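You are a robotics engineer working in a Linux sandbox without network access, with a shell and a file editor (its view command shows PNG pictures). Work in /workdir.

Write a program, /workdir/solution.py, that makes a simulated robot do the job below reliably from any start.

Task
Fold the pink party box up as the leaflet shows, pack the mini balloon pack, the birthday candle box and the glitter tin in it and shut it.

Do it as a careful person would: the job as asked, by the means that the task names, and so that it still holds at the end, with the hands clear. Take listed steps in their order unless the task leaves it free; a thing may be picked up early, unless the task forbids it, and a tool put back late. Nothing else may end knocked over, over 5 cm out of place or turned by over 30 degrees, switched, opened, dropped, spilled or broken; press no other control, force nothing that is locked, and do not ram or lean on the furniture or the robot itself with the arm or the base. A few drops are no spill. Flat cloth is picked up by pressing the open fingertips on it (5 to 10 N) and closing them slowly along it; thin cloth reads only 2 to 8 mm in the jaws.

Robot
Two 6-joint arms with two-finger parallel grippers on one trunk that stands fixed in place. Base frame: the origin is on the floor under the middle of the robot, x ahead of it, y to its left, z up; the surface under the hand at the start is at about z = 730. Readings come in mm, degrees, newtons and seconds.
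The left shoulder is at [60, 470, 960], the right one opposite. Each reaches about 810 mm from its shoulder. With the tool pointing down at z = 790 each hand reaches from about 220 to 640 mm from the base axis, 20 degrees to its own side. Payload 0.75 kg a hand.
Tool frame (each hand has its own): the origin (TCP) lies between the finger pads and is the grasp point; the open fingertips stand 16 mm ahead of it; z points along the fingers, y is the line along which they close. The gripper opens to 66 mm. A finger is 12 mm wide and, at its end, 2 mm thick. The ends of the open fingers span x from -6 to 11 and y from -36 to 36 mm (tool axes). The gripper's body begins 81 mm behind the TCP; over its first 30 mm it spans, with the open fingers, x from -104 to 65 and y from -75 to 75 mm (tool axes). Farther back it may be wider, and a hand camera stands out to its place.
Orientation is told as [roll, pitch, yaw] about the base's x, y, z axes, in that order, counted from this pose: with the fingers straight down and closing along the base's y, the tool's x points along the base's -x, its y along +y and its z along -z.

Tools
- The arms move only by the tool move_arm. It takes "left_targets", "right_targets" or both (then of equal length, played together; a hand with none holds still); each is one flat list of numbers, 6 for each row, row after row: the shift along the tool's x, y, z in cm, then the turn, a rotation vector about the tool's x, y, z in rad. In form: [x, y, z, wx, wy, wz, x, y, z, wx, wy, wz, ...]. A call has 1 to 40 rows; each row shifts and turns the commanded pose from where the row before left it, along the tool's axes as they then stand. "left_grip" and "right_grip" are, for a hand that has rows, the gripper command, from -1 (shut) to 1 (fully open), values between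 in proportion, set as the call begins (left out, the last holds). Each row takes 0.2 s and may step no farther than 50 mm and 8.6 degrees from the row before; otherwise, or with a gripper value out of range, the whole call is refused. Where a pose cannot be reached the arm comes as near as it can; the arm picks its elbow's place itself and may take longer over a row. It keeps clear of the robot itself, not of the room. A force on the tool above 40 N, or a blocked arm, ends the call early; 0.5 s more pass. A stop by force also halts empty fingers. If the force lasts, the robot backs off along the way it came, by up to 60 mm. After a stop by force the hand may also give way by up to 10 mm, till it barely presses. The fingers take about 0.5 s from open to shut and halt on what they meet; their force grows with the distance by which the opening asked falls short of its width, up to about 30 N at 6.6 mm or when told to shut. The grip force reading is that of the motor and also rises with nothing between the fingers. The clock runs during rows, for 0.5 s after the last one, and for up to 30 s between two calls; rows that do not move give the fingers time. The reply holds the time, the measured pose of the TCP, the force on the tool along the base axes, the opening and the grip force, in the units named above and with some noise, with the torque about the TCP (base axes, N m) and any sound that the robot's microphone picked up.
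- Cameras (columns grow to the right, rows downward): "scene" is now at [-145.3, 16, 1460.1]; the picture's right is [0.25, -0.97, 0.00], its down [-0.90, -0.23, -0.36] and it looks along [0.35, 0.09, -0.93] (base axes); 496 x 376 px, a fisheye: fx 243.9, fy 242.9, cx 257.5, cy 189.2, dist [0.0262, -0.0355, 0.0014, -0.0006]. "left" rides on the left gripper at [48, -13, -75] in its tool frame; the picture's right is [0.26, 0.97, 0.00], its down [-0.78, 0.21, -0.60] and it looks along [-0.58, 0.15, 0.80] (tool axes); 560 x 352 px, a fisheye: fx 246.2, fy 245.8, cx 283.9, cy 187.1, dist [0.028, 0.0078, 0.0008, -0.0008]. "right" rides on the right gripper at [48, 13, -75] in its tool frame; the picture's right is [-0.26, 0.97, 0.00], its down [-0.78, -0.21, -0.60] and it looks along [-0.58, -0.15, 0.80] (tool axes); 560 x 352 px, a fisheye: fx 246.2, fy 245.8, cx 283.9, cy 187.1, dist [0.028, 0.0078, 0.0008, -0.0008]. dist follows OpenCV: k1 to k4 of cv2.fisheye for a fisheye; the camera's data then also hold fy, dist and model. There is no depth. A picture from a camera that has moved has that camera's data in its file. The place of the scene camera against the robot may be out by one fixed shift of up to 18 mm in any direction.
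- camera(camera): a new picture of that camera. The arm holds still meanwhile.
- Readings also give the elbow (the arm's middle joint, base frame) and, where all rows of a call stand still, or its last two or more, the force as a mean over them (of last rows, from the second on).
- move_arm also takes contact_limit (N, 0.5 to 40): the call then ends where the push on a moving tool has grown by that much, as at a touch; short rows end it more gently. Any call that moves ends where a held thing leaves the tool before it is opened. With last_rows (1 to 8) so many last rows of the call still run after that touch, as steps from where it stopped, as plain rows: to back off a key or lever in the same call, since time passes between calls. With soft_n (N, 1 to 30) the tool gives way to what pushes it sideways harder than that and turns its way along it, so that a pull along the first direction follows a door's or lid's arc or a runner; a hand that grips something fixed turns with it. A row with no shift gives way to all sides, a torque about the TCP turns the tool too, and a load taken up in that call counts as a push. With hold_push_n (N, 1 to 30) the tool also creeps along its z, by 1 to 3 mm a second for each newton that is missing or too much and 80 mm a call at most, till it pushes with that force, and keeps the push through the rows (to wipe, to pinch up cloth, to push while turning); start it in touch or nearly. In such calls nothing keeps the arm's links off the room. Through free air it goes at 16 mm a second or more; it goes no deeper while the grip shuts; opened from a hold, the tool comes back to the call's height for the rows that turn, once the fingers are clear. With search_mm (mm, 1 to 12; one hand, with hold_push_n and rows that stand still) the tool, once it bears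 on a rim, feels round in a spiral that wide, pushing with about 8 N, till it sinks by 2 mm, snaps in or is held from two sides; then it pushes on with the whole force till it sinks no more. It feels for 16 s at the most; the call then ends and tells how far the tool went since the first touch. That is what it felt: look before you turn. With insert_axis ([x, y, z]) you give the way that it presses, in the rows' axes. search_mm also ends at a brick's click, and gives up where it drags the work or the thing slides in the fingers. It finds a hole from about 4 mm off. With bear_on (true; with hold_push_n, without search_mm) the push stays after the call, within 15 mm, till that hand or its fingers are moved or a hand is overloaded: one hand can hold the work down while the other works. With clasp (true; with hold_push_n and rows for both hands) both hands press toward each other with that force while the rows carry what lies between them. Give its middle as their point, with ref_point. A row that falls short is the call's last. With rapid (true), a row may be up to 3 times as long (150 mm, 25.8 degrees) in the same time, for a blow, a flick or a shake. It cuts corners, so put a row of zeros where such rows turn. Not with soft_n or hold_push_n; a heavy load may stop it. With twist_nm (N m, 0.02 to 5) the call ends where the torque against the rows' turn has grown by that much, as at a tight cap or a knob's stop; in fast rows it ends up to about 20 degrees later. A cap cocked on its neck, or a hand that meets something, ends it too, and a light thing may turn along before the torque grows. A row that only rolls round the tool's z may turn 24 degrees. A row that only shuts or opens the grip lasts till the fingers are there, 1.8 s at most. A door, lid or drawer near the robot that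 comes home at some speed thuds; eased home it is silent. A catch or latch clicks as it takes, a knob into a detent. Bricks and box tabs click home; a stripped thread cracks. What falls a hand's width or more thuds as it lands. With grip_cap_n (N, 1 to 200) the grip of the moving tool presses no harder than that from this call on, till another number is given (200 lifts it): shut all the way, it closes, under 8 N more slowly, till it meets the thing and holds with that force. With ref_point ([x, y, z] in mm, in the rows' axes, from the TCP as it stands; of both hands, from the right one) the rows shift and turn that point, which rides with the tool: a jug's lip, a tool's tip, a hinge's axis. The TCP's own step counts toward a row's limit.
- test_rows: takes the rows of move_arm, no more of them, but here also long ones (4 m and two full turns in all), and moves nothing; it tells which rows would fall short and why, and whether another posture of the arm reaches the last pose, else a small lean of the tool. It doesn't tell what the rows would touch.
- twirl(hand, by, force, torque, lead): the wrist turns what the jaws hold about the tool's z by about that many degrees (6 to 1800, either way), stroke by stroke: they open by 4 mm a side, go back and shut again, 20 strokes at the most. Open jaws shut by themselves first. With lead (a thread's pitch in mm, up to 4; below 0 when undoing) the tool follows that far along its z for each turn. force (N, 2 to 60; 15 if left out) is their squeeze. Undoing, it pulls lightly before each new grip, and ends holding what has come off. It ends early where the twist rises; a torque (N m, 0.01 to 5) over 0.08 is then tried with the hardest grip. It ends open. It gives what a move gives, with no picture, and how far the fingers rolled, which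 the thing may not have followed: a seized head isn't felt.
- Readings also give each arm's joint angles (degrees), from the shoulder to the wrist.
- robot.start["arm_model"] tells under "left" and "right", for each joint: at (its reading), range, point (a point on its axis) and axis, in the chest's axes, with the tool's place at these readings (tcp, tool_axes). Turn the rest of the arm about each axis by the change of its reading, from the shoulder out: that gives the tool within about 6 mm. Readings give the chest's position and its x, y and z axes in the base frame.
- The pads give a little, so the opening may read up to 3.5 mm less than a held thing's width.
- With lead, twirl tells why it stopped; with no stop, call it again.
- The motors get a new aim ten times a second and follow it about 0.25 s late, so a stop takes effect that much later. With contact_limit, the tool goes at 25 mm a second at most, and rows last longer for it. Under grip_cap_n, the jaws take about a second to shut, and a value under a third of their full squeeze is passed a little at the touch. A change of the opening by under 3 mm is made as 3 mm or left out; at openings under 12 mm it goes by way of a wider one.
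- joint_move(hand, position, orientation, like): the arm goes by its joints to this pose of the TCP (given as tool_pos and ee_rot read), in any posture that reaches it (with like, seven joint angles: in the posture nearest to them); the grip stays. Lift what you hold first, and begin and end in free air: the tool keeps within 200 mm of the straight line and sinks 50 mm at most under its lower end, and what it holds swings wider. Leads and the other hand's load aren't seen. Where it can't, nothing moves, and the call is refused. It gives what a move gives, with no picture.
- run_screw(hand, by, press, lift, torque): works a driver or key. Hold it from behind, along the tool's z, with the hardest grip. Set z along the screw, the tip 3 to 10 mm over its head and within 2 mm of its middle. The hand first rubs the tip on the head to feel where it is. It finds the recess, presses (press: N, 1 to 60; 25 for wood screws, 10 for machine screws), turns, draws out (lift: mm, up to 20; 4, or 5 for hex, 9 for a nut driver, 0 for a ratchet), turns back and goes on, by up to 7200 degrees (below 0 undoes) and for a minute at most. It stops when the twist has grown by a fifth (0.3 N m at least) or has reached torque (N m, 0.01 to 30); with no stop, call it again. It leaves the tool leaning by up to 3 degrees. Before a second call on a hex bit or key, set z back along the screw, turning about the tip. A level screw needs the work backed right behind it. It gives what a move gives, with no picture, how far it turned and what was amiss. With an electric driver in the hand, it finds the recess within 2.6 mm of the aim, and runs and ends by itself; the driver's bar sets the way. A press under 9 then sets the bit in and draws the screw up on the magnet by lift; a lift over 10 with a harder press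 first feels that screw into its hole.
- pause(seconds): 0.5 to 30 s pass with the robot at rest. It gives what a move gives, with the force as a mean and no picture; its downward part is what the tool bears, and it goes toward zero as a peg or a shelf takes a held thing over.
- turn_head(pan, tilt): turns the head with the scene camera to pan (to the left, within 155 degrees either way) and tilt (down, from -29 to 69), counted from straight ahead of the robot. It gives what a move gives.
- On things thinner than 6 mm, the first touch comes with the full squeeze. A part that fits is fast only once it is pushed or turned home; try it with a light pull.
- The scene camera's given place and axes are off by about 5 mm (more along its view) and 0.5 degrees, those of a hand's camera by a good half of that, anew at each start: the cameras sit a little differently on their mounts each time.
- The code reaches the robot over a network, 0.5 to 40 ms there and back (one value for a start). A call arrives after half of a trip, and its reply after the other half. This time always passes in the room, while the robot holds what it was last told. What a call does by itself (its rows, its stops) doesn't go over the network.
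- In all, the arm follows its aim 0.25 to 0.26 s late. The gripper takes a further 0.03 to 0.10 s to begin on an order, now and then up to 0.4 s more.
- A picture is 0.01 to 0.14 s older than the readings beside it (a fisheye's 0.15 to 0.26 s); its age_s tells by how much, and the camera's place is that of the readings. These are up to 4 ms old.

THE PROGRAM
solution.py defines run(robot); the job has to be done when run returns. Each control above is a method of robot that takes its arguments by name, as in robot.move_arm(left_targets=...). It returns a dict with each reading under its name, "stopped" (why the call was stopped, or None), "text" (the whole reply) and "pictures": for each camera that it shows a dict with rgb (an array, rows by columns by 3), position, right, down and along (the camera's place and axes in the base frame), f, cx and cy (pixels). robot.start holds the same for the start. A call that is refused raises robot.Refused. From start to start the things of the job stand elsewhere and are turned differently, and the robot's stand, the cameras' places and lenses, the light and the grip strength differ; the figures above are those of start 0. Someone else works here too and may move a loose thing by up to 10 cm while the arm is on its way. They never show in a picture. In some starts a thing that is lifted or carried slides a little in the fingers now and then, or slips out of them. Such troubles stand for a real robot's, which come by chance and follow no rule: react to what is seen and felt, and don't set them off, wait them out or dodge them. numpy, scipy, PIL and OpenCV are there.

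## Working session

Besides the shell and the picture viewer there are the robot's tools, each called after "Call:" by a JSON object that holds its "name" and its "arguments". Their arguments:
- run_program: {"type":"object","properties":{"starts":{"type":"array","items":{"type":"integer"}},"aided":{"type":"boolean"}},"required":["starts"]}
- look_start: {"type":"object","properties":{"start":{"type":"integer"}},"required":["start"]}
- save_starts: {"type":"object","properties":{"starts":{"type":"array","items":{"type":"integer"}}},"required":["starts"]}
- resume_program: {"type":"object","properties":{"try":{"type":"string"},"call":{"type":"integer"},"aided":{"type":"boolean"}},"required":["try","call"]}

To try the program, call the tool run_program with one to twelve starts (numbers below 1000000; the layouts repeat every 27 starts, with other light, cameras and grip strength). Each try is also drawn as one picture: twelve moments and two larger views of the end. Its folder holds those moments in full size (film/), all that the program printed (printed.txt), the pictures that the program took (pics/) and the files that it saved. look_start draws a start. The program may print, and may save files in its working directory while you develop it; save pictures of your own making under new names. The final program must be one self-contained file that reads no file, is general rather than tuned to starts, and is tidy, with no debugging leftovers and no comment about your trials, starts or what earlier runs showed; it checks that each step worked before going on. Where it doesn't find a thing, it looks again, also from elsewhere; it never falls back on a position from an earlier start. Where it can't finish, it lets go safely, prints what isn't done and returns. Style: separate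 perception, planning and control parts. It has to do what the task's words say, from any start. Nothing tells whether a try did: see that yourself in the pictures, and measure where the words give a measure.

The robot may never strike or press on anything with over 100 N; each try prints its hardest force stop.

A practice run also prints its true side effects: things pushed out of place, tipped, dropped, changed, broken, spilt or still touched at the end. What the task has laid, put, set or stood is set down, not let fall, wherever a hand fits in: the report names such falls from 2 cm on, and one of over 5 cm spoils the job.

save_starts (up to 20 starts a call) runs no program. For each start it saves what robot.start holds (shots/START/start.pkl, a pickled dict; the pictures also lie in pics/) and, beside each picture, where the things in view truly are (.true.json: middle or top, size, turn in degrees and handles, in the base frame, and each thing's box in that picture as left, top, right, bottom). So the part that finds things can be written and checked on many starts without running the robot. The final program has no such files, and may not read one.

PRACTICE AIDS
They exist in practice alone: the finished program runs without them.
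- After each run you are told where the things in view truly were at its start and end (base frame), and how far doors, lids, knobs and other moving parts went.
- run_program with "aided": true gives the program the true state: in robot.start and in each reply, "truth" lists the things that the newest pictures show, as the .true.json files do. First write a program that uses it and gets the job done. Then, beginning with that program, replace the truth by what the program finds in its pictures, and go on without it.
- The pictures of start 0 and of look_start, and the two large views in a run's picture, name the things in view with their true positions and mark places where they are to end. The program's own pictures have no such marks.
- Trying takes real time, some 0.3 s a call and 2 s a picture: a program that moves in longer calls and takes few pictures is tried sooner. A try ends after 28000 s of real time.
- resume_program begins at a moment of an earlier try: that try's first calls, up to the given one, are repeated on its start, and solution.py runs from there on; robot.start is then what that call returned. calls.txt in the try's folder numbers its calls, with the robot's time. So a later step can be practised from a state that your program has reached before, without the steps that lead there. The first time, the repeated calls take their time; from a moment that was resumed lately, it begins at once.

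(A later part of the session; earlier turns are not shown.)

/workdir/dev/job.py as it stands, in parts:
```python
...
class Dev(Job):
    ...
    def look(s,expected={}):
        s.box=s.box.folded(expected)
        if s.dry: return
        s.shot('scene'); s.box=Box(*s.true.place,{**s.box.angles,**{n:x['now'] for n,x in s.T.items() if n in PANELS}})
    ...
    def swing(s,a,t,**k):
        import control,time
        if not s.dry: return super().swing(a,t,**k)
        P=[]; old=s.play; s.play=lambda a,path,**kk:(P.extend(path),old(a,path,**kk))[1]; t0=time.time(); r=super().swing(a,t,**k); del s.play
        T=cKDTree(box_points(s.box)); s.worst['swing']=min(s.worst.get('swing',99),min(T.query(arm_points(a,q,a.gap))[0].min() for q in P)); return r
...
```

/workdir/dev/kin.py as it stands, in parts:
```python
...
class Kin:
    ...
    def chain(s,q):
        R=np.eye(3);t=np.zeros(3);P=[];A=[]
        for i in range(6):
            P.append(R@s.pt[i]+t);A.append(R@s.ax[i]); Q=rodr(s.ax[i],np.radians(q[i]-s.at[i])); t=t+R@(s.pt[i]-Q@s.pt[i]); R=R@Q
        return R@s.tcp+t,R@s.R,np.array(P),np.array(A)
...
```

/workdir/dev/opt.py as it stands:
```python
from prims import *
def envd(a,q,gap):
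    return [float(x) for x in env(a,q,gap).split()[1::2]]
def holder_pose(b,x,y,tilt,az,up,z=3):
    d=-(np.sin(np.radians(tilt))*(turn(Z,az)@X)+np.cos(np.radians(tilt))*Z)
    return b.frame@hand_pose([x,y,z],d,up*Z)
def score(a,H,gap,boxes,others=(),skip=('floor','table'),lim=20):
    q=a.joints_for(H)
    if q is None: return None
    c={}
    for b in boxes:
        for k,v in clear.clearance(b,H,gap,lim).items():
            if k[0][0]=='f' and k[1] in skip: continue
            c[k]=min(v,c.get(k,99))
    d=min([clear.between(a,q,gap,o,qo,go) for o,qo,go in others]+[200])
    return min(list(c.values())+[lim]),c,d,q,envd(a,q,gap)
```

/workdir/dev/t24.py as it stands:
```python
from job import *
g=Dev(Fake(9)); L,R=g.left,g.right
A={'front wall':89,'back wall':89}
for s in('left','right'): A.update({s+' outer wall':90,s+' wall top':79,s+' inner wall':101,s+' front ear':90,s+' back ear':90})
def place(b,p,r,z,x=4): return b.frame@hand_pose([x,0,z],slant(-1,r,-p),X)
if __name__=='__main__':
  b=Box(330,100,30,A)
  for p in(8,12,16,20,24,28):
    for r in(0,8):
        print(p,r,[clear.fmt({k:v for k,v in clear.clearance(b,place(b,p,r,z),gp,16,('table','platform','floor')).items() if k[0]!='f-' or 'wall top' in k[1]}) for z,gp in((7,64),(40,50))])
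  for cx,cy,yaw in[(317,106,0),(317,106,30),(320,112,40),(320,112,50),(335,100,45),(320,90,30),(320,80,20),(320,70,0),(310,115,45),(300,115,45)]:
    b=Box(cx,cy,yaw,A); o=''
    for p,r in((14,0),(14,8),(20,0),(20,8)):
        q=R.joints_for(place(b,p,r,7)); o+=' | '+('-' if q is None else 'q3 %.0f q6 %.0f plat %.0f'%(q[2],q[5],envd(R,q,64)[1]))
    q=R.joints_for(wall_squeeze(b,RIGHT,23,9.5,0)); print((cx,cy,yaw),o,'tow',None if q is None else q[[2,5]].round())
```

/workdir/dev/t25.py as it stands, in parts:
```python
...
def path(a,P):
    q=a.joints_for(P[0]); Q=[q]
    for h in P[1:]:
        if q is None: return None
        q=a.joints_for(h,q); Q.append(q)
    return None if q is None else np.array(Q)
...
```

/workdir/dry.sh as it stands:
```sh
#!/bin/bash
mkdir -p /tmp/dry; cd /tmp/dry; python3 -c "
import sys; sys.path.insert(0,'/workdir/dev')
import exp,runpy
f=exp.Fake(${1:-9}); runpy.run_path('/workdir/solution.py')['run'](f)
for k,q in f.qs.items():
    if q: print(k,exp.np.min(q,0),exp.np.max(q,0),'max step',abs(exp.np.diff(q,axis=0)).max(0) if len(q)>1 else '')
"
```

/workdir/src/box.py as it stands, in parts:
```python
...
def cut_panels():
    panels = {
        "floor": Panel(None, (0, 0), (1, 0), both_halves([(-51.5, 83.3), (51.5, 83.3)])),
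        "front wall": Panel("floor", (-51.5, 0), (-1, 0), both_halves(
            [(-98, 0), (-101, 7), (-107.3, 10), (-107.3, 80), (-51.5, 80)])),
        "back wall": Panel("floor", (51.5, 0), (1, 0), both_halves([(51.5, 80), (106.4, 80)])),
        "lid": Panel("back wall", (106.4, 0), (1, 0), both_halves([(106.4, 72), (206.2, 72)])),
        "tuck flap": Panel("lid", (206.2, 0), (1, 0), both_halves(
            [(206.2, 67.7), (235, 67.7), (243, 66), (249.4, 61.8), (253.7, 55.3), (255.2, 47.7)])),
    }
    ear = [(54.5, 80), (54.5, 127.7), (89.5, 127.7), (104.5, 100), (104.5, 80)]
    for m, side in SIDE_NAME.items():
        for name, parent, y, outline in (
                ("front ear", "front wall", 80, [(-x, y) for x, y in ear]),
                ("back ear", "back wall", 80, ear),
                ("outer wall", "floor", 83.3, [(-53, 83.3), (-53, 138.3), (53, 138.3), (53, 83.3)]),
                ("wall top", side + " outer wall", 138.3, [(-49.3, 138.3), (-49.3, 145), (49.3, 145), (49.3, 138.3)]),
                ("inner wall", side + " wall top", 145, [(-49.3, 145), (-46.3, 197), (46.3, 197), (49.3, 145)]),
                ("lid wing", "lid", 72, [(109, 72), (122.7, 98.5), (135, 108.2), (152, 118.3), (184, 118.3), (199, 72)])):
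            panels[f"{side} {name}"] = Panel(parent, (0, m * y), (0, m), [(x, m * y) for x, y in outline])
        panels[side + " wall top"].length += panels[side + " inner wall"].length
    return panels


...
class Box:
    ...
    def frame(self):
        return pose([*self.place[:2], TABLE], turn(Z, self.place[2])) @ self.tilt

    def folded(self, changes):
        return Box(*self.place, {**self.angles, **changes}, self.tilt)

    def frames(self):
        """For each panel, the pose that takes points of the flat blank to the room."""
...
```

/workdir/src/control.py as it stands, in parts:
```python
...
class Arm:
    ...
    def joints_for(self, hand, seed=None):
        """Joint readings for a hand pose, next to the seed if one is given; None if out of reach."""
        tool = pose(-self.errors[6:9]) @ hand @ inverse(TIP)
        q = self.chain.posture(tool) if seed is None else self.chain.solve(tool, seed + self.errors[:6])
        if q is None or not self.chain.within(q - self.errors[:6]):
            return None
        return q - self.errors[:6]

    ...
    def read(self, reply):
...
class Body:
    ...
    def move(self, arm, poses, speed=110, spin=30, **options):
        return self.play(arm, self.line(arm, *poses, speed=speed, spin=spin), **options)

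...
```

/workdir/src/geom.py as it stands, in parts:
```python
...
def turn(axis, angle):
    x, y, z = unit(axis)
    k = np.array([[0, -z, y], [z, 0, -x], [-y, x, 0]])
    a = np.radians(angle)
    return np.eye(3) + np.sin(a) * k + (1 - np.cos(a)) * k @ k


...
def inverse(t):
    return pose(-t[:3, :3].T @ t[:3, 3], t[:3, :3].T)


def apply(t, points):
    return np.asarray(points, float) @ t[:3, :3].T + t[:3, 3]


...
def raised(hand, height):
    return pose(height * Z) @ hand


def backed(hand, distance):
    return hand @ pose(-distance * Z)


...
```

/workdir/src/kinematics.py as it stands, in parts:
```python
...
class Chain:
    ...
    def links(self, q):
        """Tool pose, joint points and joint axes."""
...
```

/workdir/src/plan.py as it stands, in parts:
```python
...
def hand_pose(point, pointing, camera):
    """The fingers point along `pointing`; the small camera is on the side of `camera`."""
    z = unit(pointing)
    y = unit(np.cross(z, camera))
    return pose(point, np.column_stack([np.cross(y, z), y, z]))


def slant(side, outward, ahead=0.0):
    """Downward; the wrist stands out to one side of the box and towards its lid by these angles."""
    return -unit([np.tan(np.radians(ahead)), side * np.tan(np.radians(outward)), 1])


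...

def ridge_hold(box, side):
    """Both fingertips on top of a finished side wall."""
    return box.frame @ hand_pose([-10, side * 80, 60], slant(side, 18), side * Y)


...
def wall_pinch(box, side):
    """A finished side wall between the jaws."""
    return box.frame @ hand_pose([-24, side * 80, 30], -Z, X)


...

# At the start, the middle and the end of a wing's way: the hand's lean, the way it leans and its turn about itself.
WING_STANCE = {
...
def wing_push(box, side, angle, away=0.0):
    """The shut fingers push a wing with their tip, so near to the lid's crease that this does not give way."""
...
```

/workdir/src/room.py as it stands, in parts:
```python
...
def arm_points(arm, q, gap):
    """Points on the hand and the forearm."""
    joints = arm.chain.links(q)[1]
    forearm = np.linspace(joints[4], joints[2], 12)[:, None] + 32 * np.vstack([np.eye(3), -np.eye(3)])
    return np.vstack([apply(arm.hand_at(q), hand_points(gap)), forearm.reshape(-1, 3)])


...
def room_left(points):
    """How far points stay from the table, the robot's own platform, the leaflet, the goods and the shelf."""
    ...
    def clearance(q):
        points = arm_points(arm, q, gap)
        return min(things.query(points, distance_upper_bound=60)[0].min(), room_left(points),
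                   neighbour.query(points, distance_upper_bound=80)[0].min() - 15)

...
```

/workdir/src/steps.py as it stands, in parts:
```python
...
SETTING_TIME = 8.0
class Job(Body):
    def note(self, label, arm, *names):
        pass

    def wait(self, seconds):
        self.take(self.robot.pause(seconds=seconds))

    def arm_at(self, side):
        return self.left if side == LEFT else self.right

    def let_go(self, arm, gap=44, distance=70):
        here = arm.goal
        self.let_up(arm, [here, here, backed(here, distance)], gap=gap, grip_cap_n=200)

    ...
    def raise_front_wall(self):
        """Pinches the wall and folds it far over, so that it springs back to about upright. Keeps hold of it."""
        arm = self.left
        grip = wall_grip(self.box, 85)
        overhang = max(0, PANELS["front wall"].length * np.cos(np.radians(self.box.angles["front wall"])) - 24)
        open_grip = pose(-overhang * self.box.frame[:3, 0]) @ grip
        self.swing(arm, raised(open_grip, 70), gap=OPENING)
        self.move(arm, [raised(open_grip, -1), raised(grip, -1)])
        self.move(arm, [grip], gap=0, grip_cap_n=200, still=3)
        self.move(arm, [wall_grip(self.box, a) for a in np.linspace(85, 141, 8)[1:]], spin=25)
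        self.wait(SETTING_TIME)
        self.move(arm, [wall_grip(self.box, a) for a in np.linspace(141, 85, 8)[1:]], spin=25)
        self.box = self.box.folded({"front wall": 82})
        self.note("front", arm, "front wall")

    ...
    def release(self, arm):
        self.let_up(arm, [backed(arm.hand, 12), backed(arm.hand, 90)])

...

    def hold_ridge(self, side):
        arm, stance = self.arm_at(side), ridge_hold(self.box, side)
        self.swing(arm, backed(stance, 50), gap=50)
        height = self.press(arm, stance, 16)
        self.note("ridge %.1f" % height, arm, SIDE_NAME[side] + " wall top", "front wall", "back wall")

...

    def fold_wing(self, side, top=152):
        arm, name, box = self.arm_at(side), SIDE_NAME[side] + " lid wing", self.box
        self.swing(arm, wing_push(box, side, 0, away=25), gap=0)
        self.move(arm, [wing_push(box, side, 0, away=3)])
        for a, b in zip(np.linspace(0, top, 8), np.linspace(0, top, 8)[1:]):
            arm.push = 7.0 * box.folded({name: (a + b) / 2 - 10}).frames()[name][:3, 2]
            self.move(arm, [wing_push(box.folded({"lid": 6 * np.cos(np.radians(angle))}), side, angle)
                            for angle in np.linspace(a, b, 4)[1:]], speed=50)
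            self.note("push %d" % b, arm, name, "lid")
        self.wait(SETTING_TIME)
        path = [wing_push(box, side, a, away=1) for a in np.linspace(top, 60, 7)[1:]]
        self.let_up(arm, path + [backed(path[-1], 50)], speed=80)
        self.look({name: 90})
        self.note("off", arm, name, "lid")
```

Call:
{"name": "resume_program", "arguments": {"try": "064_start9", "call": 220, "aided": true}}

```text
start 9: the program ran to its end; ended at 477 s after 78 calls; force stops 0; side effects: partybox left side is still touched; partybox left inner is still touched; picture: runs/067_start9/film.png
truly, at the start (base frame, mm): pink party box middle [358.0, 220.0, 731.0], turned -92.0 degrees; mini balloon pack middle [347.0, -141.0, 747.0], turned 90.0 degrees; pink party box inside top [362.0, 220.0, 733.0], turned -92.0 degrees; birthday candle box middle [517.0, -151.0, 747.0], turned 83.0 degrees; glitter tin middle [432.0, -146.0, 747.0], turned 86.0 degrees; pink party box back wall middle [437.0, 218.0, 731.0], turned to -0.0 degrees (shut 90.0, open 0.0); pink party box right back ear middle [433.0, 116.0, 731.0], turned to 0.0 degrees (shut 90.0, open 0.0); pink party box front wall middle [280.0, 222.0, 731.0], turned to 0.0 degrees (shut 90.0, open 0.0); pink party box right outer wall middle [355.0, 109.0, 731.0], turned to -0.0 degrees (shut 90.0, open 0.0); pink party box left back ear middle [439.0, 320.0, 731.0], turned to 0.0 degrees (shut 90.0, open 0.0); pink party box left outer wall middle [362.0, 331.0, 731.0], turned to -0.0 degrees (shut 90.0, open 0.0); pink party box lid middle [515.0, 215.0, 731.0], turned to -0.0 degrees (shut 90.0, open 0.0); pink party box right wall top middle [354.0, 78.0, 731.0], turned to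 -0.0 degrees (shut 90.0, open 0.0); pink party box right front ear middle [278.0, 120.0, 731.0], turned to -0.0 degrees (shut 90.0, open 0.0); pink party box left wall top middle [362.0, 362.0, 731.0], turned to -0.0 degrees (shut 90.0, open 0.0); pink party box right lid wing middle [513.0, 124.0, 731.0], turned to 0.0 degrees (shut 90.0, open 0.0)
truly, at the end (base frame, mm): pink party box middle [317.0, 109.0, 732.0], turned -91.0 degrees; mini balloon pack middle [323.0, 108.0, 741.0], turned 88.0 degrees; pink party box inside top [321.0, 109.0, 733.0], turned -91.0 degrees; birthday candle box middle [319.0, 105.0, 757.0], turned 87.0 degrees; glitter tin middle [318.0, 106.0, 774.0], turned 67.0 degrees; pink party box left front ear middle [289.0, 190.0, 758.0], turned to 89.5 degrees (shut 90.0, open 0.0); pink party box left wall top middle [318.0, 189.0, 787.0], turned to 81.5 degrees (shut 90.0, open 0.0); pink party box left inner wall middle [318.0, 186.0, 761.0], turned to 98.9 degrees (shut 90.0, open 0.0); pink party box left outer wall middle [318.0, 193.0, 760.0], turned to 89.8 degrees (shut 90.0, open 0.0); pink party box right lid wing middle [346.0, 26.0, 837.0], turned to 57.3 degrees (shut 90.0, open 0.0); pink party box front wall middle [265.0, 110.0, 759.0], turned to 89.5 degrees (shut 90.0, open 0.0); pink party box left lid wing middle [366.0, 200.0, 838.0], turned to -1.4 degrees (shut 90.0, open 0.0); pink party box back wall middle [368.0, 108.0, 760.0], turned to 91.1 degrees (shut 90.0, open 0.0); pink party box right wall top middle [315.0, 29.0, 788.0], turned to 77.3 degrees (shut 90.0, open 0.0); pink party box lid middle [364.0, 108.0, 837.0], turned to 1.5 degrees (shut 90.0, open 0.0); pink party box right outer wall middle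 [315.0, 26.0, 760.0], turned to 89.6 degrees (shut 90.0, open 0.0)
truly, parts that move: pink party box back wall turns from 90 (shut) to 0 (open) degrees: -0 at the start, -0 to 91.1 on the way, 91.1 at the end; pink party box right back ear turns from 90 (shut) to 0 (open) degrees: 0 at the start, 0 to 0 on the way, 0 at the end; pink party box front wall turns from 90 (shut) to 0 (open) degrees: 0 at the start, 0 to 89.5 on the way, 89.5 at the end; pink party box right outer wall turns from 90 (shut) to 0 (open) degrees: -0 at the start, -0 to 89.6 on the way, 89.6 at the end; pink party box left back ear turns from 90 (shut) to 0 (open) degrees: 0 at the start, 0 to 0 on the way, 0 at the end; pink party box left outer wall turns from 90 (shut) to 0 (open) degrees: -0 at the start, -0 to 90.4 on the way, 89.8 at the end; pink party box lid turns from 90 (shut) to 0 (open) degrees: -0 at the start, -0.4 to 8.8 on the way, 1.5 at the end; pink party box right wall top turns from 90 (shut) to 0 (open) degrees: -0 at the start, -0 to 77.3 on the way, 77.3 at the end
381s pick [-162 -187 13] e [-1 1 -2] g54.6 F [-5 -2 4]  [336 106 43] t0
389s place [4 -1 9] e [0 -1 0] g54.6 F [-5 -3 4]  [336 106 43] t0
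401s pick [-44 -311 13] e [-2 -0 -1] g38.7 F [-9 0 4]  [336 106 43] t0
409s place [1 -4 25] e [-1 1 0] g38.7 F [3 2 3]  [334 111 45] t0
420s pick [-113 -249 16] e [0 2 1] g42.3 F [-3 -1 3]  [334 111 45] t0
427s place [1 -4 41] e [-1 1 0] g42.3 F [-2 -1 5]  [334 111 45] t0
445s pinch [-26 81 32] e [-2 1 2] g8.4 F [-0 -3 5]  [333 111 45] t0
448s back [-27 80 32] e [-2 -3 2] g8.4 F [3 -8 -3]  [317 102 0] t0
454s push 24 [39 -108 98] e [-3 -3 0] g0.0 F [11 7 -0] rlw=15 lid=5 [314 103 -1] t0
455s push 48 [30 -102 97] e [-1 -3 -0] g0.0 F [11 6 -0] rlw=28 lid=7 [314 103 -1] t0
456s push 72 [32 -93 99] e [7 -5 1] g0.0 F [3 -4 -6] rlw=32 lid=9 [314 104 -2] t1
458s push 96 [38 -81 102] e [14 -6 2] g0.0 F [11 4 0] rlw=40 lid=8 [314 105 -2] t1
460s push 120 [48 -69 107] e [21 -7 6] g0.0 F [2 -10 0] rlw=47 lid=9 [314 107 -1] t2
462s push 144 [51 -72 107] e [28 -13 6] g0.0 F [-4 -22 5] rlw=79 lid=4 [323 113 3] t2
463s push 168 [52 -74 107] e [27 -17 7] g0.0 F [-10 -21 6] rlw=98 lid=2 [330 117 7] t2
477s off [40 -131 134] e [-1 1 -2] g0.0 F [9 8 -5] rlw=57 lid=2 [317 109 -1] t0
```

```bash
cd /workdir; grep -n " 44[78]\." runs/067_start9/calls.txt | head; python3 - <<'E'
s=open('src/steps.py').read()
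a=s.index("        for a, b in zip(np.linspace(0, top, 8)"); b=s.index("        self.wait(SETTING_TIME)",a)
s=s[:a]+'''        push = 6.0 * Z
        for angle in np.linspace(0, top, 14)[1:]:
            bent = box.folded({"lid": 7 * np.cos(np.radians(angle))})
            axes = bent.folded({name: angle}).frames()[name][:3, :3]
            arm.push = axes @ push
            self.move(arm, [wing_push(bent, side, angle)], speed=50)
            push = np.clip(push + 0.45 * (arm.goal - arm.hand)[:3, 3] @ axes, [0, -6, 2], [0, 6, 12])
            self.note("push %d %s" % (angle, push), arm, name, "lid")
'''+s[b:]
open('src/steps.py','w').write(s)
E
cat > solution.py <<'E'
import sys; sys.path.insert(0,'/workdir/dev')
from job import *
A={'front_wall':89,'back_wall':89}
for s in('left','right'): A.update({s+'_outer_wall':90,s+'_wall_top':79,s+'_inner_wall':101,s+'_front_ear':90,s+'_back_ear':90})
def run(robot):
    g=Dev(robot,(316,103,0),'067_start9',**A); L,R=g.left,g.right
    if g.dry: g.swing(L,wall_pinch(g.box,LEFT))
    L.push=-25*Z; g.move(L,[L.goal]); g.look(); g.note('held',L)
    g.fold_wing(RIGHT,168)
E
./dry.sh 9 2>&1 | tail -3
```

```text
276:276 447.7 s move_arm
277:277 447.7 s camera
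278:278 447.7 s camera
off r q5 27 lim 30
left [  38.2    7.4   60.4    0.1   36.8 -131.3] [ 52.2  26.5 118.5   0.7 106.2  37.9] max step [0.8 5.1 7.  0.  6.5 6.2]
right [ 35.9  13.8  66.  -16.1  26.7 -79.6] [63.4 53.6 88.4 62.6 94.3 61.6] max step [2.8 5.  7.8 6.2 4.9 9.9]
```

Call:
{"name": "resume_program", "arguments": {"try": "067_start9", "call": 278, "aided": true}}

```text
start 9: the program ran to its end; ended at 480 s after 50 calls; force stops 0; side effects: partybox left side is still touched; partybox left inner is still touched; picture: runs/068_start9/film.png
truly, at the start (base frame, mm): pink party box middle [358.0, 220.0, 731.0], turned -92.0 degrees; mini balloon pack middle [347.0, -141.0, 747.0], turned 90.0 degrees; pink party box inside top [362.0, 220.0, 733.0], turned -92.0 degrees; birthday candle box middle [517.0, -151.0, 747.0], turned 83.0 degrees; glitter tin middle [432.0, -146.0, 747.0], turned 86.0 degrees; pink party box back wall middle [437.0, 218.0, 731.0], turned to -0.0 degrees (shut 90.0, open 0.0); pink party box right back ear middle [433.0, 116.0, 731.0], turned to 0.0 degrees (shut 90.0, open 0.0); pink party box front wall middle [280.0, 222.0, 731.0], turned to 0.0 degrees (shut 90.0, open 0.0); pink party box right outer wall middle [355.0, 109.0, 731.0], turned to -0.0 degrees (shut 90.0, open 0.0); pink party box left back ear middle [439.0, 320.0, 731.0], turned to 0.0 degrees (shut 90.0, open 0.0); pink party box left outer wall middle [362.0, 331.0, 731.0], turned to -0.0 degrees (shut 90.0, open 0.0); pink party box lid middle [515.0, 215.0, 731.0], turned to -0.0 degrees (shut 90.0, open 0.0); pink party box right wall top middle [354.0, 78.0, 731.0], turned to -0.0 degrees (shut 90.0, open 0.0); pink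 party box right front ear middle [278.0, 120.0, 731.0], turned to -0.0 degrees (shut 90.0, open 0.0); pink party box left wall top middle [362.0, 362.0, 731.0], turned to -0.0 degrees (shut 90.0, open 0.0); pink party box right lid wing middle [513.0, 124.0, 731.0], turned to 0.0 degrees (shut 90.0, open 0.0)
truly, at the end (base frame, mm): pink party box middle [324.0, 111.0, 731.0], turned -86.0 degrees; mini balloon pack middle [331.0, 110.0, 741.0], turned 93.0 degrees; pink party box inside top [328.0, 111.0, 733.0], turned -86.0 degrees; birthday candle box middle [327.0, 107.0, 757.0], turned 92.0 degrees; glitter tin middle [326.0, 108.0, 773.0], turned 72.0 degrees; pink party box left front ear middle [289.0, 189.0, 758.0], turned to 89.5 degrees (shut 90.0, open 0.0); pink party box left wall top middle [319.0, 191.0, 786.0], turned to 94.7 degrees (shut 90.0, open 0.0); pink party box left outer wall middle [318.0, 194.0, 759.0], turned to 89.8 degrees (shut 90.0, open 0.0); pink party box left inner wall middle [319.0, 187.0, 759.0], turned to 85.9 degrees (shut 90.0, open 0.0); pink party box left back ear middle [347.0, 193.0, 757.0], turned to 89.5 degrees (shut 90.0, open 0.0); pink party box right lid wing middle [363.0, 31.0, 837.0], turned to 57.8 degrees (shut 90.0, open 0.0); pink party box front wall middle [273.0, 107.0, 759.0], turned to 89.5 degrees (shut 90.0, open 0.0); pink party box left lid wing middle [368.0, 206.0, 837.0], turned to -1.5 degrees (shut 90.0, open 0.0); pink party box right wall top middle [330.0, 31.0, 787.0], turned to 77.3 degrees (shut 90.0, open 0.0); pink party box back wall middle [375.0, 114.0, 759.0], turned to 91.0 degrees (shut 90.0, open 0.0); pink party box lid middle [374.0, 114.0, 836.0], turned to -0.2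 degrees (shut 90.0, open 0.0)
truly, parts that move: pink party box back wall turns from 90 (shut) to 0 (open) degrees: -0 at the start, -0 to 91 on the way, 91 at the end; pink party box right back ear turns from 90 (shut) to 0 (open) degrees: 0 at the start, 0 to 89.5 on the way, 89.5 at the end; pink party box front wall turns from 90 (shut) to 0 (open) degrees: 0 at the start, 0 to 89.5 on the way, 89.5 at the end; pink party box right outer wall turns from 90 (shut) to 0 (open) degrees: -0 at the start, -0 to 89.6 on the way, 89.6 at the end; pink party box left back ear turns from 90 (shut) to 0 (open) degrees: 0 at the start, 0 to 89.9 on the way, 89.5 at the end; pink party box left outer wall turns from 90 (shut) to 0 (open) degrees: -0 at the start, -0 to 90.4 on the way, 89.8 at the end; pink party box lid turns from 90 (shut) to 0 (open) degrees: -0 at the start, -0.6 to 8.5 on the way, -0.2 at the end; pink party box right wall top turns from 90 (shut) to 0 (open) degrees: -0 at the start, -0 to 77.3 on the way, 77.3 at the end
448s held [-27 81 31] e [-2 -2 1] g8.4 F [-6 3 28]  [316 102 0] t0
454s push 12 [0.  2.  4.8] [41 -111 95] e [-3 -4 -3] g0.0 F [12 6 -0] rlw=12 lid=-0? [316 103 -0] t1
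455s push 25 [0.  2.3 5.3] [38 -106 96] e [1 -1 -1] g0.0 F [12 6 -0] rlw=18 lid=-0? [316 103 -1] t1
456s push 38 [0.  2.1 6.4] [33 -103 97] e [2 -1 -0] g0.0 F [11 6 -5] rlw=26 lid=-0? [316 103 -1] t1
457s push 51 [0.  0.7 8.2] [31 -99 97] e [5 -1 0] g0.0 F [11 6 -5] rlw=30 lid=-0? [316 103 -1] t1
458s push 64 [ 0.  -1.7 10.7] [30 -94 99] e [7 -2 1] g0.0 F [3 -5 0] rlw=35 lid=-0? [315 103 -1] t2
458s push 77 [ 0. -6. 12.] [32 -88 101] e [12 -3 2] g0.0 F [4 -6 -4] rlw=37 lid=-0? [315 104 -1] t2
460s push 90 [ 0. -6. 12.] [34 -83 103] e [14 -4 4] g0.0 F [11 2 -3] rlw=42 lid=-0? [315 104 -1] t3
460s push 103 [ 0. -6. 12.] [38 -76 105] e [18 -4 5] g0.0 F [11 1 -0] rlw=49 lid=8 [315 106 -1] t4
462s push 116 [ 0. -6.  9.] [47 -69 110] e [24 -4 9] g0.0 F [3 -10 -4] rlw=42 lid=8 [316 107 -0] t5
463s push 129 [ 0. -6.  4.] [49 -66 112] e [25 -6 11] g0.0 F [-4 -21 6] rlw=56 lid=7 [318 109 1] t6
465s push 142 [ 0. -6.  2.] [52 -68 109] e [27 -13 7] g0.0 F [-4 -22 6] rlw=75 lid=3 [321 110 2] t5
466s push 155 [ 0. -6.  2.] [54 -71 107] e [28 -16 6] g0.0 F [-5 -23 7] rlw=91 lid=0 [324 112 5] t4
467s push 168 [ 0. -6.  2.] [54 -72 107] e [26 -17 7] g0.0 F [-6 -19 8] rlw=97 lid=-1 [328 115 7] t4
480s off [19 -135 136] e [-1 1 -1] g0.0 F [9 8 -4] rlw=58 lid=-0 [324 111 4] t0
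```

```bash
cd /workdir; tail -2 runs/068_start9/calls.txt
python3 - <<'E'
s=open('src/plan.py').read()
a=s.index("# At the start, the middle and the end of a wing's way")
s=s[:a]+'''def wing_grip(box, side, angle):
    """A lid wing pinched from its upper corner."""
    name = SIDE_NAME[side] + " lid wing"
    pointing = turn(Z, side * 28) @ -X
    return box.folded({name: angle}).frames()[name] @ hand_pose([174, side * 100, CARD / 2], pointing, side * Y)


def wing_crimp(box, side, angle, gap):
    """The jaws astride the lid's edge: one finger behind the lid, the other with its tip on the wing."""
    name = SIDE_NAME[side] + " lid wing"
    tip = apply(box.folded({name: angle}).frames()[name], [163, side * 106, -2])
    axes = box.frame[:3, :3]
    return hand_pose(tip + axes[:, 0] * gap / 2, axes @ slant(side, 62), side * axes[:, 1])
'''
open('src/plan.py','w').write(s)
E
cat > solution.py <<'E'
import sys; sys.path.insert(0,'/workdir/dev')
from job import *
A={'front_wall':89,'back_wall':89}
for s in('left','right'): A.update({s+'_outer_wall':90,s+'_wall_top':79,s+'_inner_wall':101,s+'_front_ear':90,s+'_back_ear':90})
def run(robot):
    g=Dev(robot,(324,111,4),'068_start9',right_lid_wing=58,**A); L,R=g.left,g.right; n='right lid wing'
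    if g.dry: g.swing(L,wall_pinch(g.box,LEFT))
    g.look(); b=g.box
    g.swing(R,backed(wing_crimp(b,RIGHT,52,38),35),gap=38); g.watch=True
    for a0,a1 in((52,90),(90,125)):
        g.move(R,[wing_crimp(b,RIGHT,a,38) for a in np.linspace(a0,a1,4)],speed=50); g.note('push %d'%a1,R,n,'lid')
    for a,gp in((140,27),(152,19),(163,13),(170,6)):
        g.move(R,[wing_crimp(b,RIGHT,a,gp)],gap=gp,still=2,grip_cap_n=15); g.note('crimp %d'%a,R,n,'lid')
    g.wait(8); g.move(R,[wing_crimp(b,RIGHT,135,40)],gap=40,still=1,grip_cap_n=200); g.move(R,[backed(wing_crimp(b,RIGHT,100,40),50)]); g.note('off',R,n,'lid')
E
./dry.sh 9 2>&1 | tail -12
```

```text
327 480.3 s camera
328 480.3 s camera
push 90 r lim 22 swing 12 f+/rlw -12 f-/lid 3 f-/rlw 3
push 125 r lim 28 f+/rlw -5 f-/lid 3 f-/rlw 3
crimp 140 r lim 27 f+/rlw -13 f-/lid 1 f-/tf 11 f-/rlw 4
crimp 152 r lim 26 f+/rlw -13 f-/lid -30 f-/tf 7 f-/rlw 2
crimp 163 r lim 25 f+/lid 12 f+/rlw -23 f-/lid -33 f-/tf 5 f-/rlw 2
crimp 170 r lim 25 f+/lid 8 f+/tf 13 f+/rlw -21 f-/lid -32 f-/tf 4 f-/rlw -1
off r lim 26 f+/rlw -11 f-/lid 10 f-/rlw 11
left [  38.2    6.9   60.4    0.1   36.4 -128.2] [ 51.3  24.2 118.4   0.7 106.2  37.9] max step [0.7 5.1 7.  0.  6.5 6.1]
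right [  38.7   13.8   73.2    0.    40.7 -129. ] [ 51.3  45.7 100.1  93.7  94.3  51. ] max step [1.5 2.8 3.7 3.4 1.8 6.8]
```

Call:
{"name": "resume_program", "arguments": {"try": "068_start9", "call": 328, "aided": true}}

```text
start 9: the program ran to its end; ended at 501 s after 21 calls; force stops 0; side effects: partybox left side is still touched; partybox left inner is still touched; picture: runs/069_start9/film.png
truly, at the start (base frame, mm): pink party box middle [358.0, 220.0, 731.0], turned -92.0 degrees; mini balloon pack middle [347.0, -141.0, 747.0], turned 90.0 degrees; pink party box inside top [362.0, 220.0, 733.0], turned -92.0 degrees; birthday candle box middle [517.0, -151.0, 747.0], turned 83.0 degrees; glitter tin middle [432.0, -146.0, 747.0], turned 86.0 degrees; pink party box back wall middle [437.0, 218.0, 731.0], turned to -0.0 degrees (shut 90.0, open 0.0); pink party box right back ear middle [433.0, 116.0, 731.0], turned to 0.0 degrees (shut 90.0, open 0.0); pink party box front wall middle [280.0, 222.0, 731.0], turned to 0.0 degrees (shut 90.0, open 0.0); pink party box right outer wall middle [355.0, 109.0, 731.0], turned to -0.0 degrees (shut 90.0, open 0.0); pink party box left back ear middle [439.0, 320.0, 731.0], turned to 0.0 degrees (shut 90.0, open 0.0); pink party box left outer wall middle [362.0, 331.0, 731.0], turned to -0.0 degrees (shut 90.0, open 0.0); pink party box lid middle [515.0, 215.0, 731.0], turned to -0.0 degrees (shut 90.0, open 0.0); pink party box right wall top middle [354.0, 78.0, 731.0], turned to -0.0 degrees (shut 90.0, open 0.0); pink party box right front ear middle [278.0, 120.0, 731.0], turned to -0.0 degrees (shut 90.0, open 0.0); pink party box left wall top middle [362.0, 362.0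, 731.0], turned to -0.0 degrees (shut 90.0, open 0.0); pink party box right lid wing middle [513.0, 124.0, 731.0], turned to 0.0 degrees (shut 90.0, open 0.0)
truly, at the end (base frame, mm): pink party box middle [323.0, 111.0, 731.0], turned -87.0 degrees; mini balloon pack middle [330.0, 109.0, 741.0], turned 93.0 degrees; pink party box inside top [327.0, 111.0, 733.0], turned -87.0 degrees; birthday candle box middle [326.0, 107.0, 757.0], turned 91.0 degrees; glitter tin middle [325.0, 108.0, 773.0], turned 72.0 degrees; pink party box left front ear middle [289.0, 189.0, 758.0], turned to 89.5 degrees (shut 90.0, open 0.0); pink party box left wall top middle [319.0, 190.0, 786.0], turned to 94.6 degrees (shut 90.0, open 0.0); pink party box left outer wall middle [319.0, 194.0, 759.0], turned to 89.9 degrees (shut 90.0, open 0.0); pink party box left inner wall middle [319.0, 187.0, 759.0], turned to 86.0 degrees (shut 90.0, open 0.0); pink party box left back ear middle [348.0, 192.0, 758.0], turned to 89.5 degrees (shut 90.0, open 0.0); pink party box right lid wing middle [361.0, 45.0, 837.0], turned to 102.7 degrees (shut 90.0, open 0.0); pink party box front wall middle [272.0, 108.0, 759.0], turned to 89.6 degrees (shut 90.0, open 0.0); pink party box left lid wing middle [371.0, 205.0, 837.0], turned to -1.4 degrees (shut 90.0, open 0.0); pink party box right wall top middle [328.0, 30.0, 787.0], turned to 77.3 degrees (shut 90.0, open 0.0); pink party box back wall middle [375.0, 114.0, 759.0], turned to 90.0 degrees (shut 90.0, open 0.0); pink party box right back ear middle [357.0, 32.0, 758.0], turned to 89.5 degrees (shut 90.0, open 0.0)
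truly, parts that move: pink party box back wall turns from 90 (shut) to 0 (open) degrees: -0 at the start, -0 to 91 on the way, 90 at the end; pink party box right back ear turns from 90 (shut) to 0 (open) degrees: 0 at the start, 0 to 89.5 on the way, 89.5 at the end; pink party box front wall turns from 90 (shut) to 0 (open) degrees: 0 at the start, 0 to 89.6 on the way, 89.6 at the end; pink party box right outer wall turns from 90 (shut) to 0 (open) degrees: -0 at the start, -0 to 89.6 on the way, 89.6 at the end; pink party box left back ear turns from 90 (shut) to 0 (open) degrees: 0 at the start, 0 to 89.9 on the way, 89.5 at the end; pink party box left outer wall turns from 90 (shut) to 0 (open) degrees: -0 at the start, -0 to 90.4 on the way, 89.9 at the end; pink party box lid turns from 90 (shut) to 0 (open) degrees: -0 at the start, -1.7 to 8.5 on the way, -1.7 at the end; pink party box right wall top turns from 90 (shut) to 0 (open) degrees: -0 at the start, -0 to 77.3 on the way, 77.3 at the end
485s push 90 [37 -78 112] e [1 -3 -1] g38.1 F [-7 -8 4] rlw=88 lid=-0 [324 111 4] t0
486s push 125 [39 -59 110] e [0 -3 -2] g38.1 F [-8 -11 3] rlw=122 lid=-2 [324 111 4] t1
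487s crimp 140 [39 -51 111] e [0 -2 -2] g25.5 F [-8 -11 4] rlw=138 lid=-2 [324 111 4] t1
488s crimp 152 [43 -46 109] e [3 -3 -3] g18.3 F [-9 -10 4] rlw=153 lid=-2 [324 111 4] t0
489s crimp 163 [46 -43 110] e [3 -3 -3] g11.1 F [-9 -11 4] rlw=165 lid=-1 [324 111 4] t0
490s crimp 170 [47 -43 111] e [4 -3 -2] g6.3 F [-7 -10 6] rlw=172 lid=0 [324 111 4] t1
501s off [39 -113 134] e [1 0 -2] g40.5 F [8 7 -6] rlw=103 lid=-2? [323 111 3] t0
```

```bash
cd /workdir
python3 - <<'E'
s=open('src/plan.py').read()
a=s.index("def wing_grip")
s=s[:a]+'''def lid_flap(name, side):
    """For a flap of the lid: the way along its crease to the end where the hand is, and a point on that crease."""
    if name == "tuck flap":
        return side * Y, PANELS[name].crease + side * 48 * Y
    return X, PANELS[name].crease + 174 * X


def corner_grip(box, name, side, angle, slope=30, camera=1):
    """A flap of the lid pinched from its corner."""
    along, point = lid_flap(name, side)
    out, a = PANELS[name].out, np.radians(slope)
    grip = hand_pose(point + 28 * out, -along * np.cos(a) - out * np.sin(a), camera * out)
    return box.folded({name: angle}).frames()[name] @ grip


def crimp_grip(box, name, side, angle, gap, slope=62, camera=1):
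    """The jaws astride a crease of the lid: one finger behind the lid, the other with its tip on the flap."""
    along, point = lid_flap(name, side)
    out, a, frames = PANELS[name].out, np.radians(slope), box.folded({name: angle}).frames()
    tip = apply(inverse(frames["lid"]) @ frames[name], point - 12 * along + 34 * out - 3.5 * Z)
    return frames["lid"] @ hand_pose(tip - gap / 2 * Z, -along * np.cos(a) - out * np.sin(a), -camera * along)


def lid_push(box, angle, lean=0.0):
    """The shut fingers with their tip on the back of the lid, near its edge."""
    tip = apply(box.folded({"lid": angle}).frames()["lid"], [188, 0, -2])
    axes = box.frame[:3, :3]
    return hand_pose(tip, axes @ slant(LEFT, lean, np.interp(angle, [0, 90], [40, 0])), axes[:, 1])
'''
s=s.replace('''def ridge_hold(box, side):
    """Both fingertips on top of a finished side wall."""
    return box.frame @ hand_pose([-10, side * 80, 60], slant(side, 18), side * Y)''','''def ridge_hold(box, side, lean=18):
    """Both fingertips on top of a finished side wall."""
    return box.frame @ hand_pose([-10, side * 80, 60], slant(side, lean), side * Y)''')
open('src/plan.py','w').write(s)
E
cat > dev/t26.py <<'E'
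from t24 import *
def path(a,P):
    q=a.joints_for(P[0]); Q=[q]
    for h in P[1:]:
        if q is None: return None
        q=a.joints_for(h,q); Q.append(q)
    return None if q is None else np.array(Q)
def margin(a,Q): return min((Q-a.chain.limits[:,0]).min(),(a.chain.limits[:,1]-Q).min())
def rep(lab,a,P,B,gaps,hold,skip):
    Q=path(a,P)
    if Q is None: print(lab,'-'); return
    o=R if a is L else L; qo=o.joints_for(hold); c={}
    for b,h,gp in zip(B,P,gaps):
        for k,v in clear.clearance(b,h,gp,10).items():
            if not(k[0][0]=='f' and k[1] in skip): c[k]=min(v,c.get(k,99))
    W=np.vstack([arm_points(a,q,20) for q in Q]); wr=np.array([a.chain.links(q)[1][4] for q in Q])
    print(lab,'lim %.0f q5 %.0f q3 %.0f room %.0f arms %.0f wx %.0f dq %.0f'%(margin(a,Q),abs(Q[:,4]).min(),Q[:,2].min(),room_left(W),cKDTree(arm_points(o,qo,50)).query(W)[0].min(),wr[:,0].min(),abs(np.diff(Q,axis=0)).max()),clear.fmt(c))
if __name__=='__main__':
  for m,a in((1,L),(-1,R)):
    b=Box(315,105,0,A); hold=ridge_hold(b,-m,35)
    for n in('tuck flap',SIDE_NAME[m]+' lid wing'):
        if n!='tuck flap': b=b.folded({'tuck flap':105})
        an=np.linspace(0,85 if n=='tuck flap' else 70,7)
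        for sl in(15,30,45):
            for cam in(1,-1): rep('%d %s pinch %d %d'%(m,n[-4:],sl,cam),a,[corner_grip(b,n,m,k,sl,cam) for k in an],[b.folded({n:k}) for k in an],[3]*7,hold,(n,))
        an=[35,60,90,125,150,165]; gp=[38,38,38,38,20,11]
        for sl in(50,65,80):
            for cam in(1,-1): rep('%d %s crimp %d %d'%(m,n[-4:],sl,cam),a,[crimp_grip(b,n,m,k,g_,sl,cam) for k,g_ in zip(an,gp)],[b.folded({n:k}) for k in an],gp,hold,(n,'lid'))
E
cd dev; python3 t26.py
```

```text
1 flap pinch 15 1 lim 37 q5 64 q3 127 room 74 arms 110 wx 283 dq 20 
1 flap pinch 15 -1 -
1 flap pinch 30 1 lim 17 q5 43 q3 124 room 38 arms 109 wx 231 dq 28 
1 flap pinch 30 -1 -
1 flap pinch 45 1 -
1 flap pinch 45 -1 -
1 flap crimp 50 1 lim 54 q5 37 q3 113 room 122 arms 98 wx 352 dq 5 f-/llw:1
1 flap crimp 50 -1 lim 54 q5 37 q3 113 room 120 arms 99 wx 352 dq 5 f+/llw:1
1 flap crimp 65 1 lim 53 q5 40 q3 104 room 123 arms 82 wx 352 dq 3 f-/llw:4
1 flap crimp 65 -1 lim 53 q5 40 q3 103 room 122 arms 60 wx 352 dq 3 f+/llw:6
1 flap crimp 80 1 lim 48 q5 51 q3 94 room 124 arms 52 wx 353 dq 3 
1 flap crimp 80 -1 lim 49 q5 52 q3 93 room 123 arms 22 wx 353 dq 3 
1 wing pinch 15 1 lim 56 q5 36 q3 112 room 122 arms 69 wx 291 dq 19 f-/tf:0
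1 wing pinch 15 -1 -
1 wing pinch 30 1 lim 47 q5 14 q3 120 room 93 arms 77 wx 241 dq 41 f-/tf:3
1 wing pinch 30 -1 -
1 wing pinch 45 1 -
1 wing pinch 45 -1 -
1 wing crimp 50 1 lim 39 q5 42 q3 123 room 104 arms 125 wx 350 dq 3 f-/tf:-10 f+/tf:2
1 wing crimp 50 -1 lim 49 q5 42 q3 123 room 100 arms 124 wx 350 dq 3 f+/tf:-9 f-/tf:2
1 wing crimp 65 1 lim 20 q5 56 q3 126 room 92 arms 126 wx 349 dq 3 f-/tf:2 f+/tf:7
1 wing crimp 65 -1 lim 43 q5 56 q3 126 room 64 arms 125 wx 349 dq 3 f+/tf:3 f-/tf:9
1 wing crimp 80 1 lim 7 q5 73 q3 126 room 66 arms 126 wx 348 dq 3 
1 wing crimp 80 -1 lim 33 q5 73 q3 126 room 19 arms 126 wx 348 dq 3 
-1 flap pinch 15 1 lim 21 q5 45 q3 95 room 57 arms 110 wx 292 dq 22 
-1 flap pinch 15 -1 -
-1 flap pinch 30 1 -
-1 flap pinch 30 -1 -
-1 flap pinch 45 1 lim 31 q5 7 q3 79 room 37 arms 108 wx 194 dq 17 
-1 flap pinch 45 -1 lim 31 q5 7 q3 78 room 36 arms 111 wx 191 dq 23 
-1 flap crimp 50 1 lim 30 q5 39 q3 71 room 112 arms 98 wx 360 dq 3 f+/rlw:1
-1 flap crimp 50 -1 lim 30 q5 39 q3 69 room 110 arms 99 wx 360 dq 3 f-/rlw:1
-1 flap crimp 65 1 lim 24 q5 56 q3 51 room 113 arms 82 wx 361 dq 5 f+/rlw:4
-1 flap crimp 65 -1 lim 24 q5 57 q3 48 room 111 arms 60 wx 361 dq 5 f-/rlw:6
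-1 flap crimp 80 1 -
-1 flap crimp 80 -1 -
-1 wing pinch 15 1 lim 28 q5 58 q3 63 room 96 arms 69 wx 298 dq 15 f+/tf:0
-1 wing pinch 15 -1 -
-1 wing pinch 30 1 lim 34 q5 32 q3 78 room 93 arms 77 wx 249 dq 25 f+/tf:3
-1 wing pinch 30 -1 -
-1 wing pinch 45 1 lim 36 q5 7 q3 89 room 67 arms 85 wx 206 dq 89 f+/tf:7
-1 wing pinch 45 -1 -
-1 wing crimp 50 1 lim 30 q5 33 q3 85 room 81 arms 125 wx 359 dq 5 f+/tf:-10 f-/tf:2
-1 wing crimp 50 -1 lim 30 q5 33 q3 86 room 78 arms 124 wx 359 dq 5 f-/tf:-9 f+/tf:2
-1 wing crimp 65 1 lim 28 q5 40 q3 92 room 69 arms 126 wx 359 dq 5 f+/tf:2 f-/tf:7
-1 wing crimp 65 -1 lim 27 q5 40 q3 92 room 38 arms 125 wx 359 dq 5 f-/tf:3 f+/tf:9
-1 wing crimp 80 1 lim 21 q5 56 q3 94 room 40 arms 126 wx 358 dq 5 
-1 wing crimp 80 -1 lim 21 q5 56 q3 94 room 0 arms 126 wx 358 dq 5 
```

```bash
cd /workdir; python3 - <<'E'
s=open('src/plan.py').read()
s=s.replace("point - 12 * along + 34 * out","point - 20 * along + 34 * out")
open('src/plan.py','w').write(s)
s=open('src/steps.py').read()
s=s.replace("""    def hold_ridge(self, side):
        arm, stance = self.arm_at(side), ridge_hold(self.box, side)""","""    def hold_ridge(self, side, lean=18):
        arm, stance = self.arm_at(side), ridge_hold(self.box, side, lean)""")
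a=s.index("    def fold_wing")
s=s[:a]+'''    def bend_flap(self, name, side, top, slope):
        """Pinches a flap of the lid by its corner and turns it about its crease."""
        arm, box = self.arm_at(side), self.box
        grip = corner_grip(box, name, side, 0, slope)
        self.swing(arm, backed(grip, 55), gap=30)
        self.move(arm, [grip], speed=70)
        self.grip(arm, 0, still=3, grip_cap_n=200)
        self.note("grip", arm, name)
        self.move(arm, [corner_grip(box, name, side, a, slope) for a in np.linspace(0, top, 9)[1:]], spin=30, still=5)
        self.note("bent", arm, name, "lid")
        rest = 0.59 * top - 8
        self.move(arm, [corner_grip(box, name, side, a, slope) for a in np.linspace(top, rest, 5)[1:]], spin=40)
        self.let_go(arm, 20, 45)
        self.look({name: rest})
        self.note("off", arm, name, "lid")

    def crimp_flap(self, name, side, top, slope):
        """Folds a bent flap nearly flat on the lid, so that it springs back to a little over square."""
        arm, box = self.arm_at(side), self.box
        start = box.angles[name] - 8
        self.swing(arm, backed(crimp_grip(box, name, side, start, 38, slope), 40), gap=38)
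        self.move(arm, [crimp_grip(box, name, side, a, 38, slope) for a in np.linspace(start, 128, 8)], speed=50)
        self.note("push", arm, name, "lid")
        for angle in (145, top):
            gap = 1.5 + 34 * np.sin(np.radians(angle))
            self.move(arm, [crimp_grip(box, name, side, angle, gap, slope)], gap=gap, still=2, grip_cap_n=15)
        self.wait(SETTING_TIME)
        self.note("crimp", arm, name, "lid")
        self.move(arm, [crimp_grip(box, name, side, 135, 40, slope)], gap=40, grip_cap_n=200)
        path = [crimp_grip(box, name, side, a, 40, slope) for a in (115, 95)]
        self.move(arm, path + [backed(path[-1], 50)])
        self.look({name: 0.63 * (top - 7.6)})
        self.note("off", arm, name, "lid")
'''
open('src/steps.py','w').write(s)
E
cat > solution.py <<'E'
import sys; sys.path.insert(0,'/workdir/dev')
from job import *
A={'front_wall':89,'back_wall':89}
for s in('left','right'): A.update({s+'_outer_wall':90,s+'_wall_top':79,s+'_inner_wall':101,s+'_front_ear':90,s+'_back_ear':90})
def run(robot):
    g=Dev(robot,(316,103,0),'067_start9',**A); L,R=g.left,g.right
    if g.dry: g.swing(L,wall_pinch(g.box,LEFT))
    g.let_go(L,30,60); g.look(); g.hold_ridge(LEFT,35); g.look()
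    g.bend_flap('tuck flap',RIGHT,88,16); g.crimp_flap('tuck flap',RIGHT,179,62)
    g.bend_flap('right lid wing',RIGHT,75,32); g.crimp_flap('right lid wing',RIGHT,160,70)
    g.release(L); g.look(); g.hold_ridge(RIGHT,35); g.look()
    g.bend_flap('left lid wing',LEFT,75,26); g.crimp_flap('left lid wing',LEFT,160,66)
    b=g.box; g.swing(L,lid_push(b,-10,20),gap=0)
    for a0,a1 in((-10,25),(25,45),(45,60),(60,70),(70,80),(80,92)):
        g.move(L,[lid_push(b,a,20) for a in np.linspace(a0,a1,4)[1:]],speed=40); g.note('lid %d'%a1,L,'lid','tuck flap','left lid wing')
    g.wait(8); g.move(L,[raised(L.goal,80)],speed=40); g.wait(2); g.note('end',L,'lid','tuck flap')
E
./dry.sh 9 2>&1 | tail -32
```

```text
ridge 0.0 l q5 27 lim 22 swing 12
grip r 
bent r lim 20
off r lim 20
push r lim 26 swing 27
crimp r lim 24
off r lim 25
grip r 
bent r q5 28
off r q5 29
push r lim 28 swing 26
crimp r lim 25
off r lim 26
ridge 0.0 r q5 27
grip l 
bent l q5 20
off l q5 20
push l lim 17 swing 25
crimp l lim 19
off l lim 18
lid 25 l lim 21 swing 0
lid 45 l arms 21
lid 60 l arms 6
lid 70 l arms 2
lid 80 l arms 2
lid 92 l arms 3 q5 26
end l arms 3 q5 28
left [   5.2   -8.5   57.8  -29.5   20.2 -158. ] [ 54.3  49.4 136.8 101.3 106.2  59.8] max step [2.9 7.4 7.7 6.4 6.5 8.8]
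right [  35.8   13.8   52.5  -33.2   26.6 -147.1] [ 69.2  46.8 116.  156.5  94.3 136.4] max step [1.9 4.4 4.2 6.8 4.3 9.3]
```

```bash
cd /workdir; sed -i 's/np.interp(angle, \[0, 90\], \[40, 0\])), axes\[:, 1\])/np.interp(angle, [0, 90], [40, 0])), -axes[:, 1])/' src/plan.py; sed -i 's/lid_push(b,-10,20)/lid_push(b,-18,28)/; s/lid_push(b,a,20)/lid_push(b,a,28)/' solution.py; ./dry.sh 9 2>&1 | tail -9
```

```text
lid 25 l lim 23 swing 26
lid 45 l 
lid 60 l 
lid 70 l 
lid 80 l q5 28
lid 92 l q5 21
end l q5 22
left [   5.2   -8.5   59.4  -29.5   20.2 -158. ] [ 54.3  47.6 136.8 101.3 106.2 125.3] max step [2.9 7.4 7.7 6.4 6.5 8.8]
right [  35.8   13.8   52.5  -33.2   26.6 -147.1] [ 69.2  46.8 116.  156.5  94.3 136.4] max step [1.9 4.4 4.2 6.8 4.3 9.3]
```

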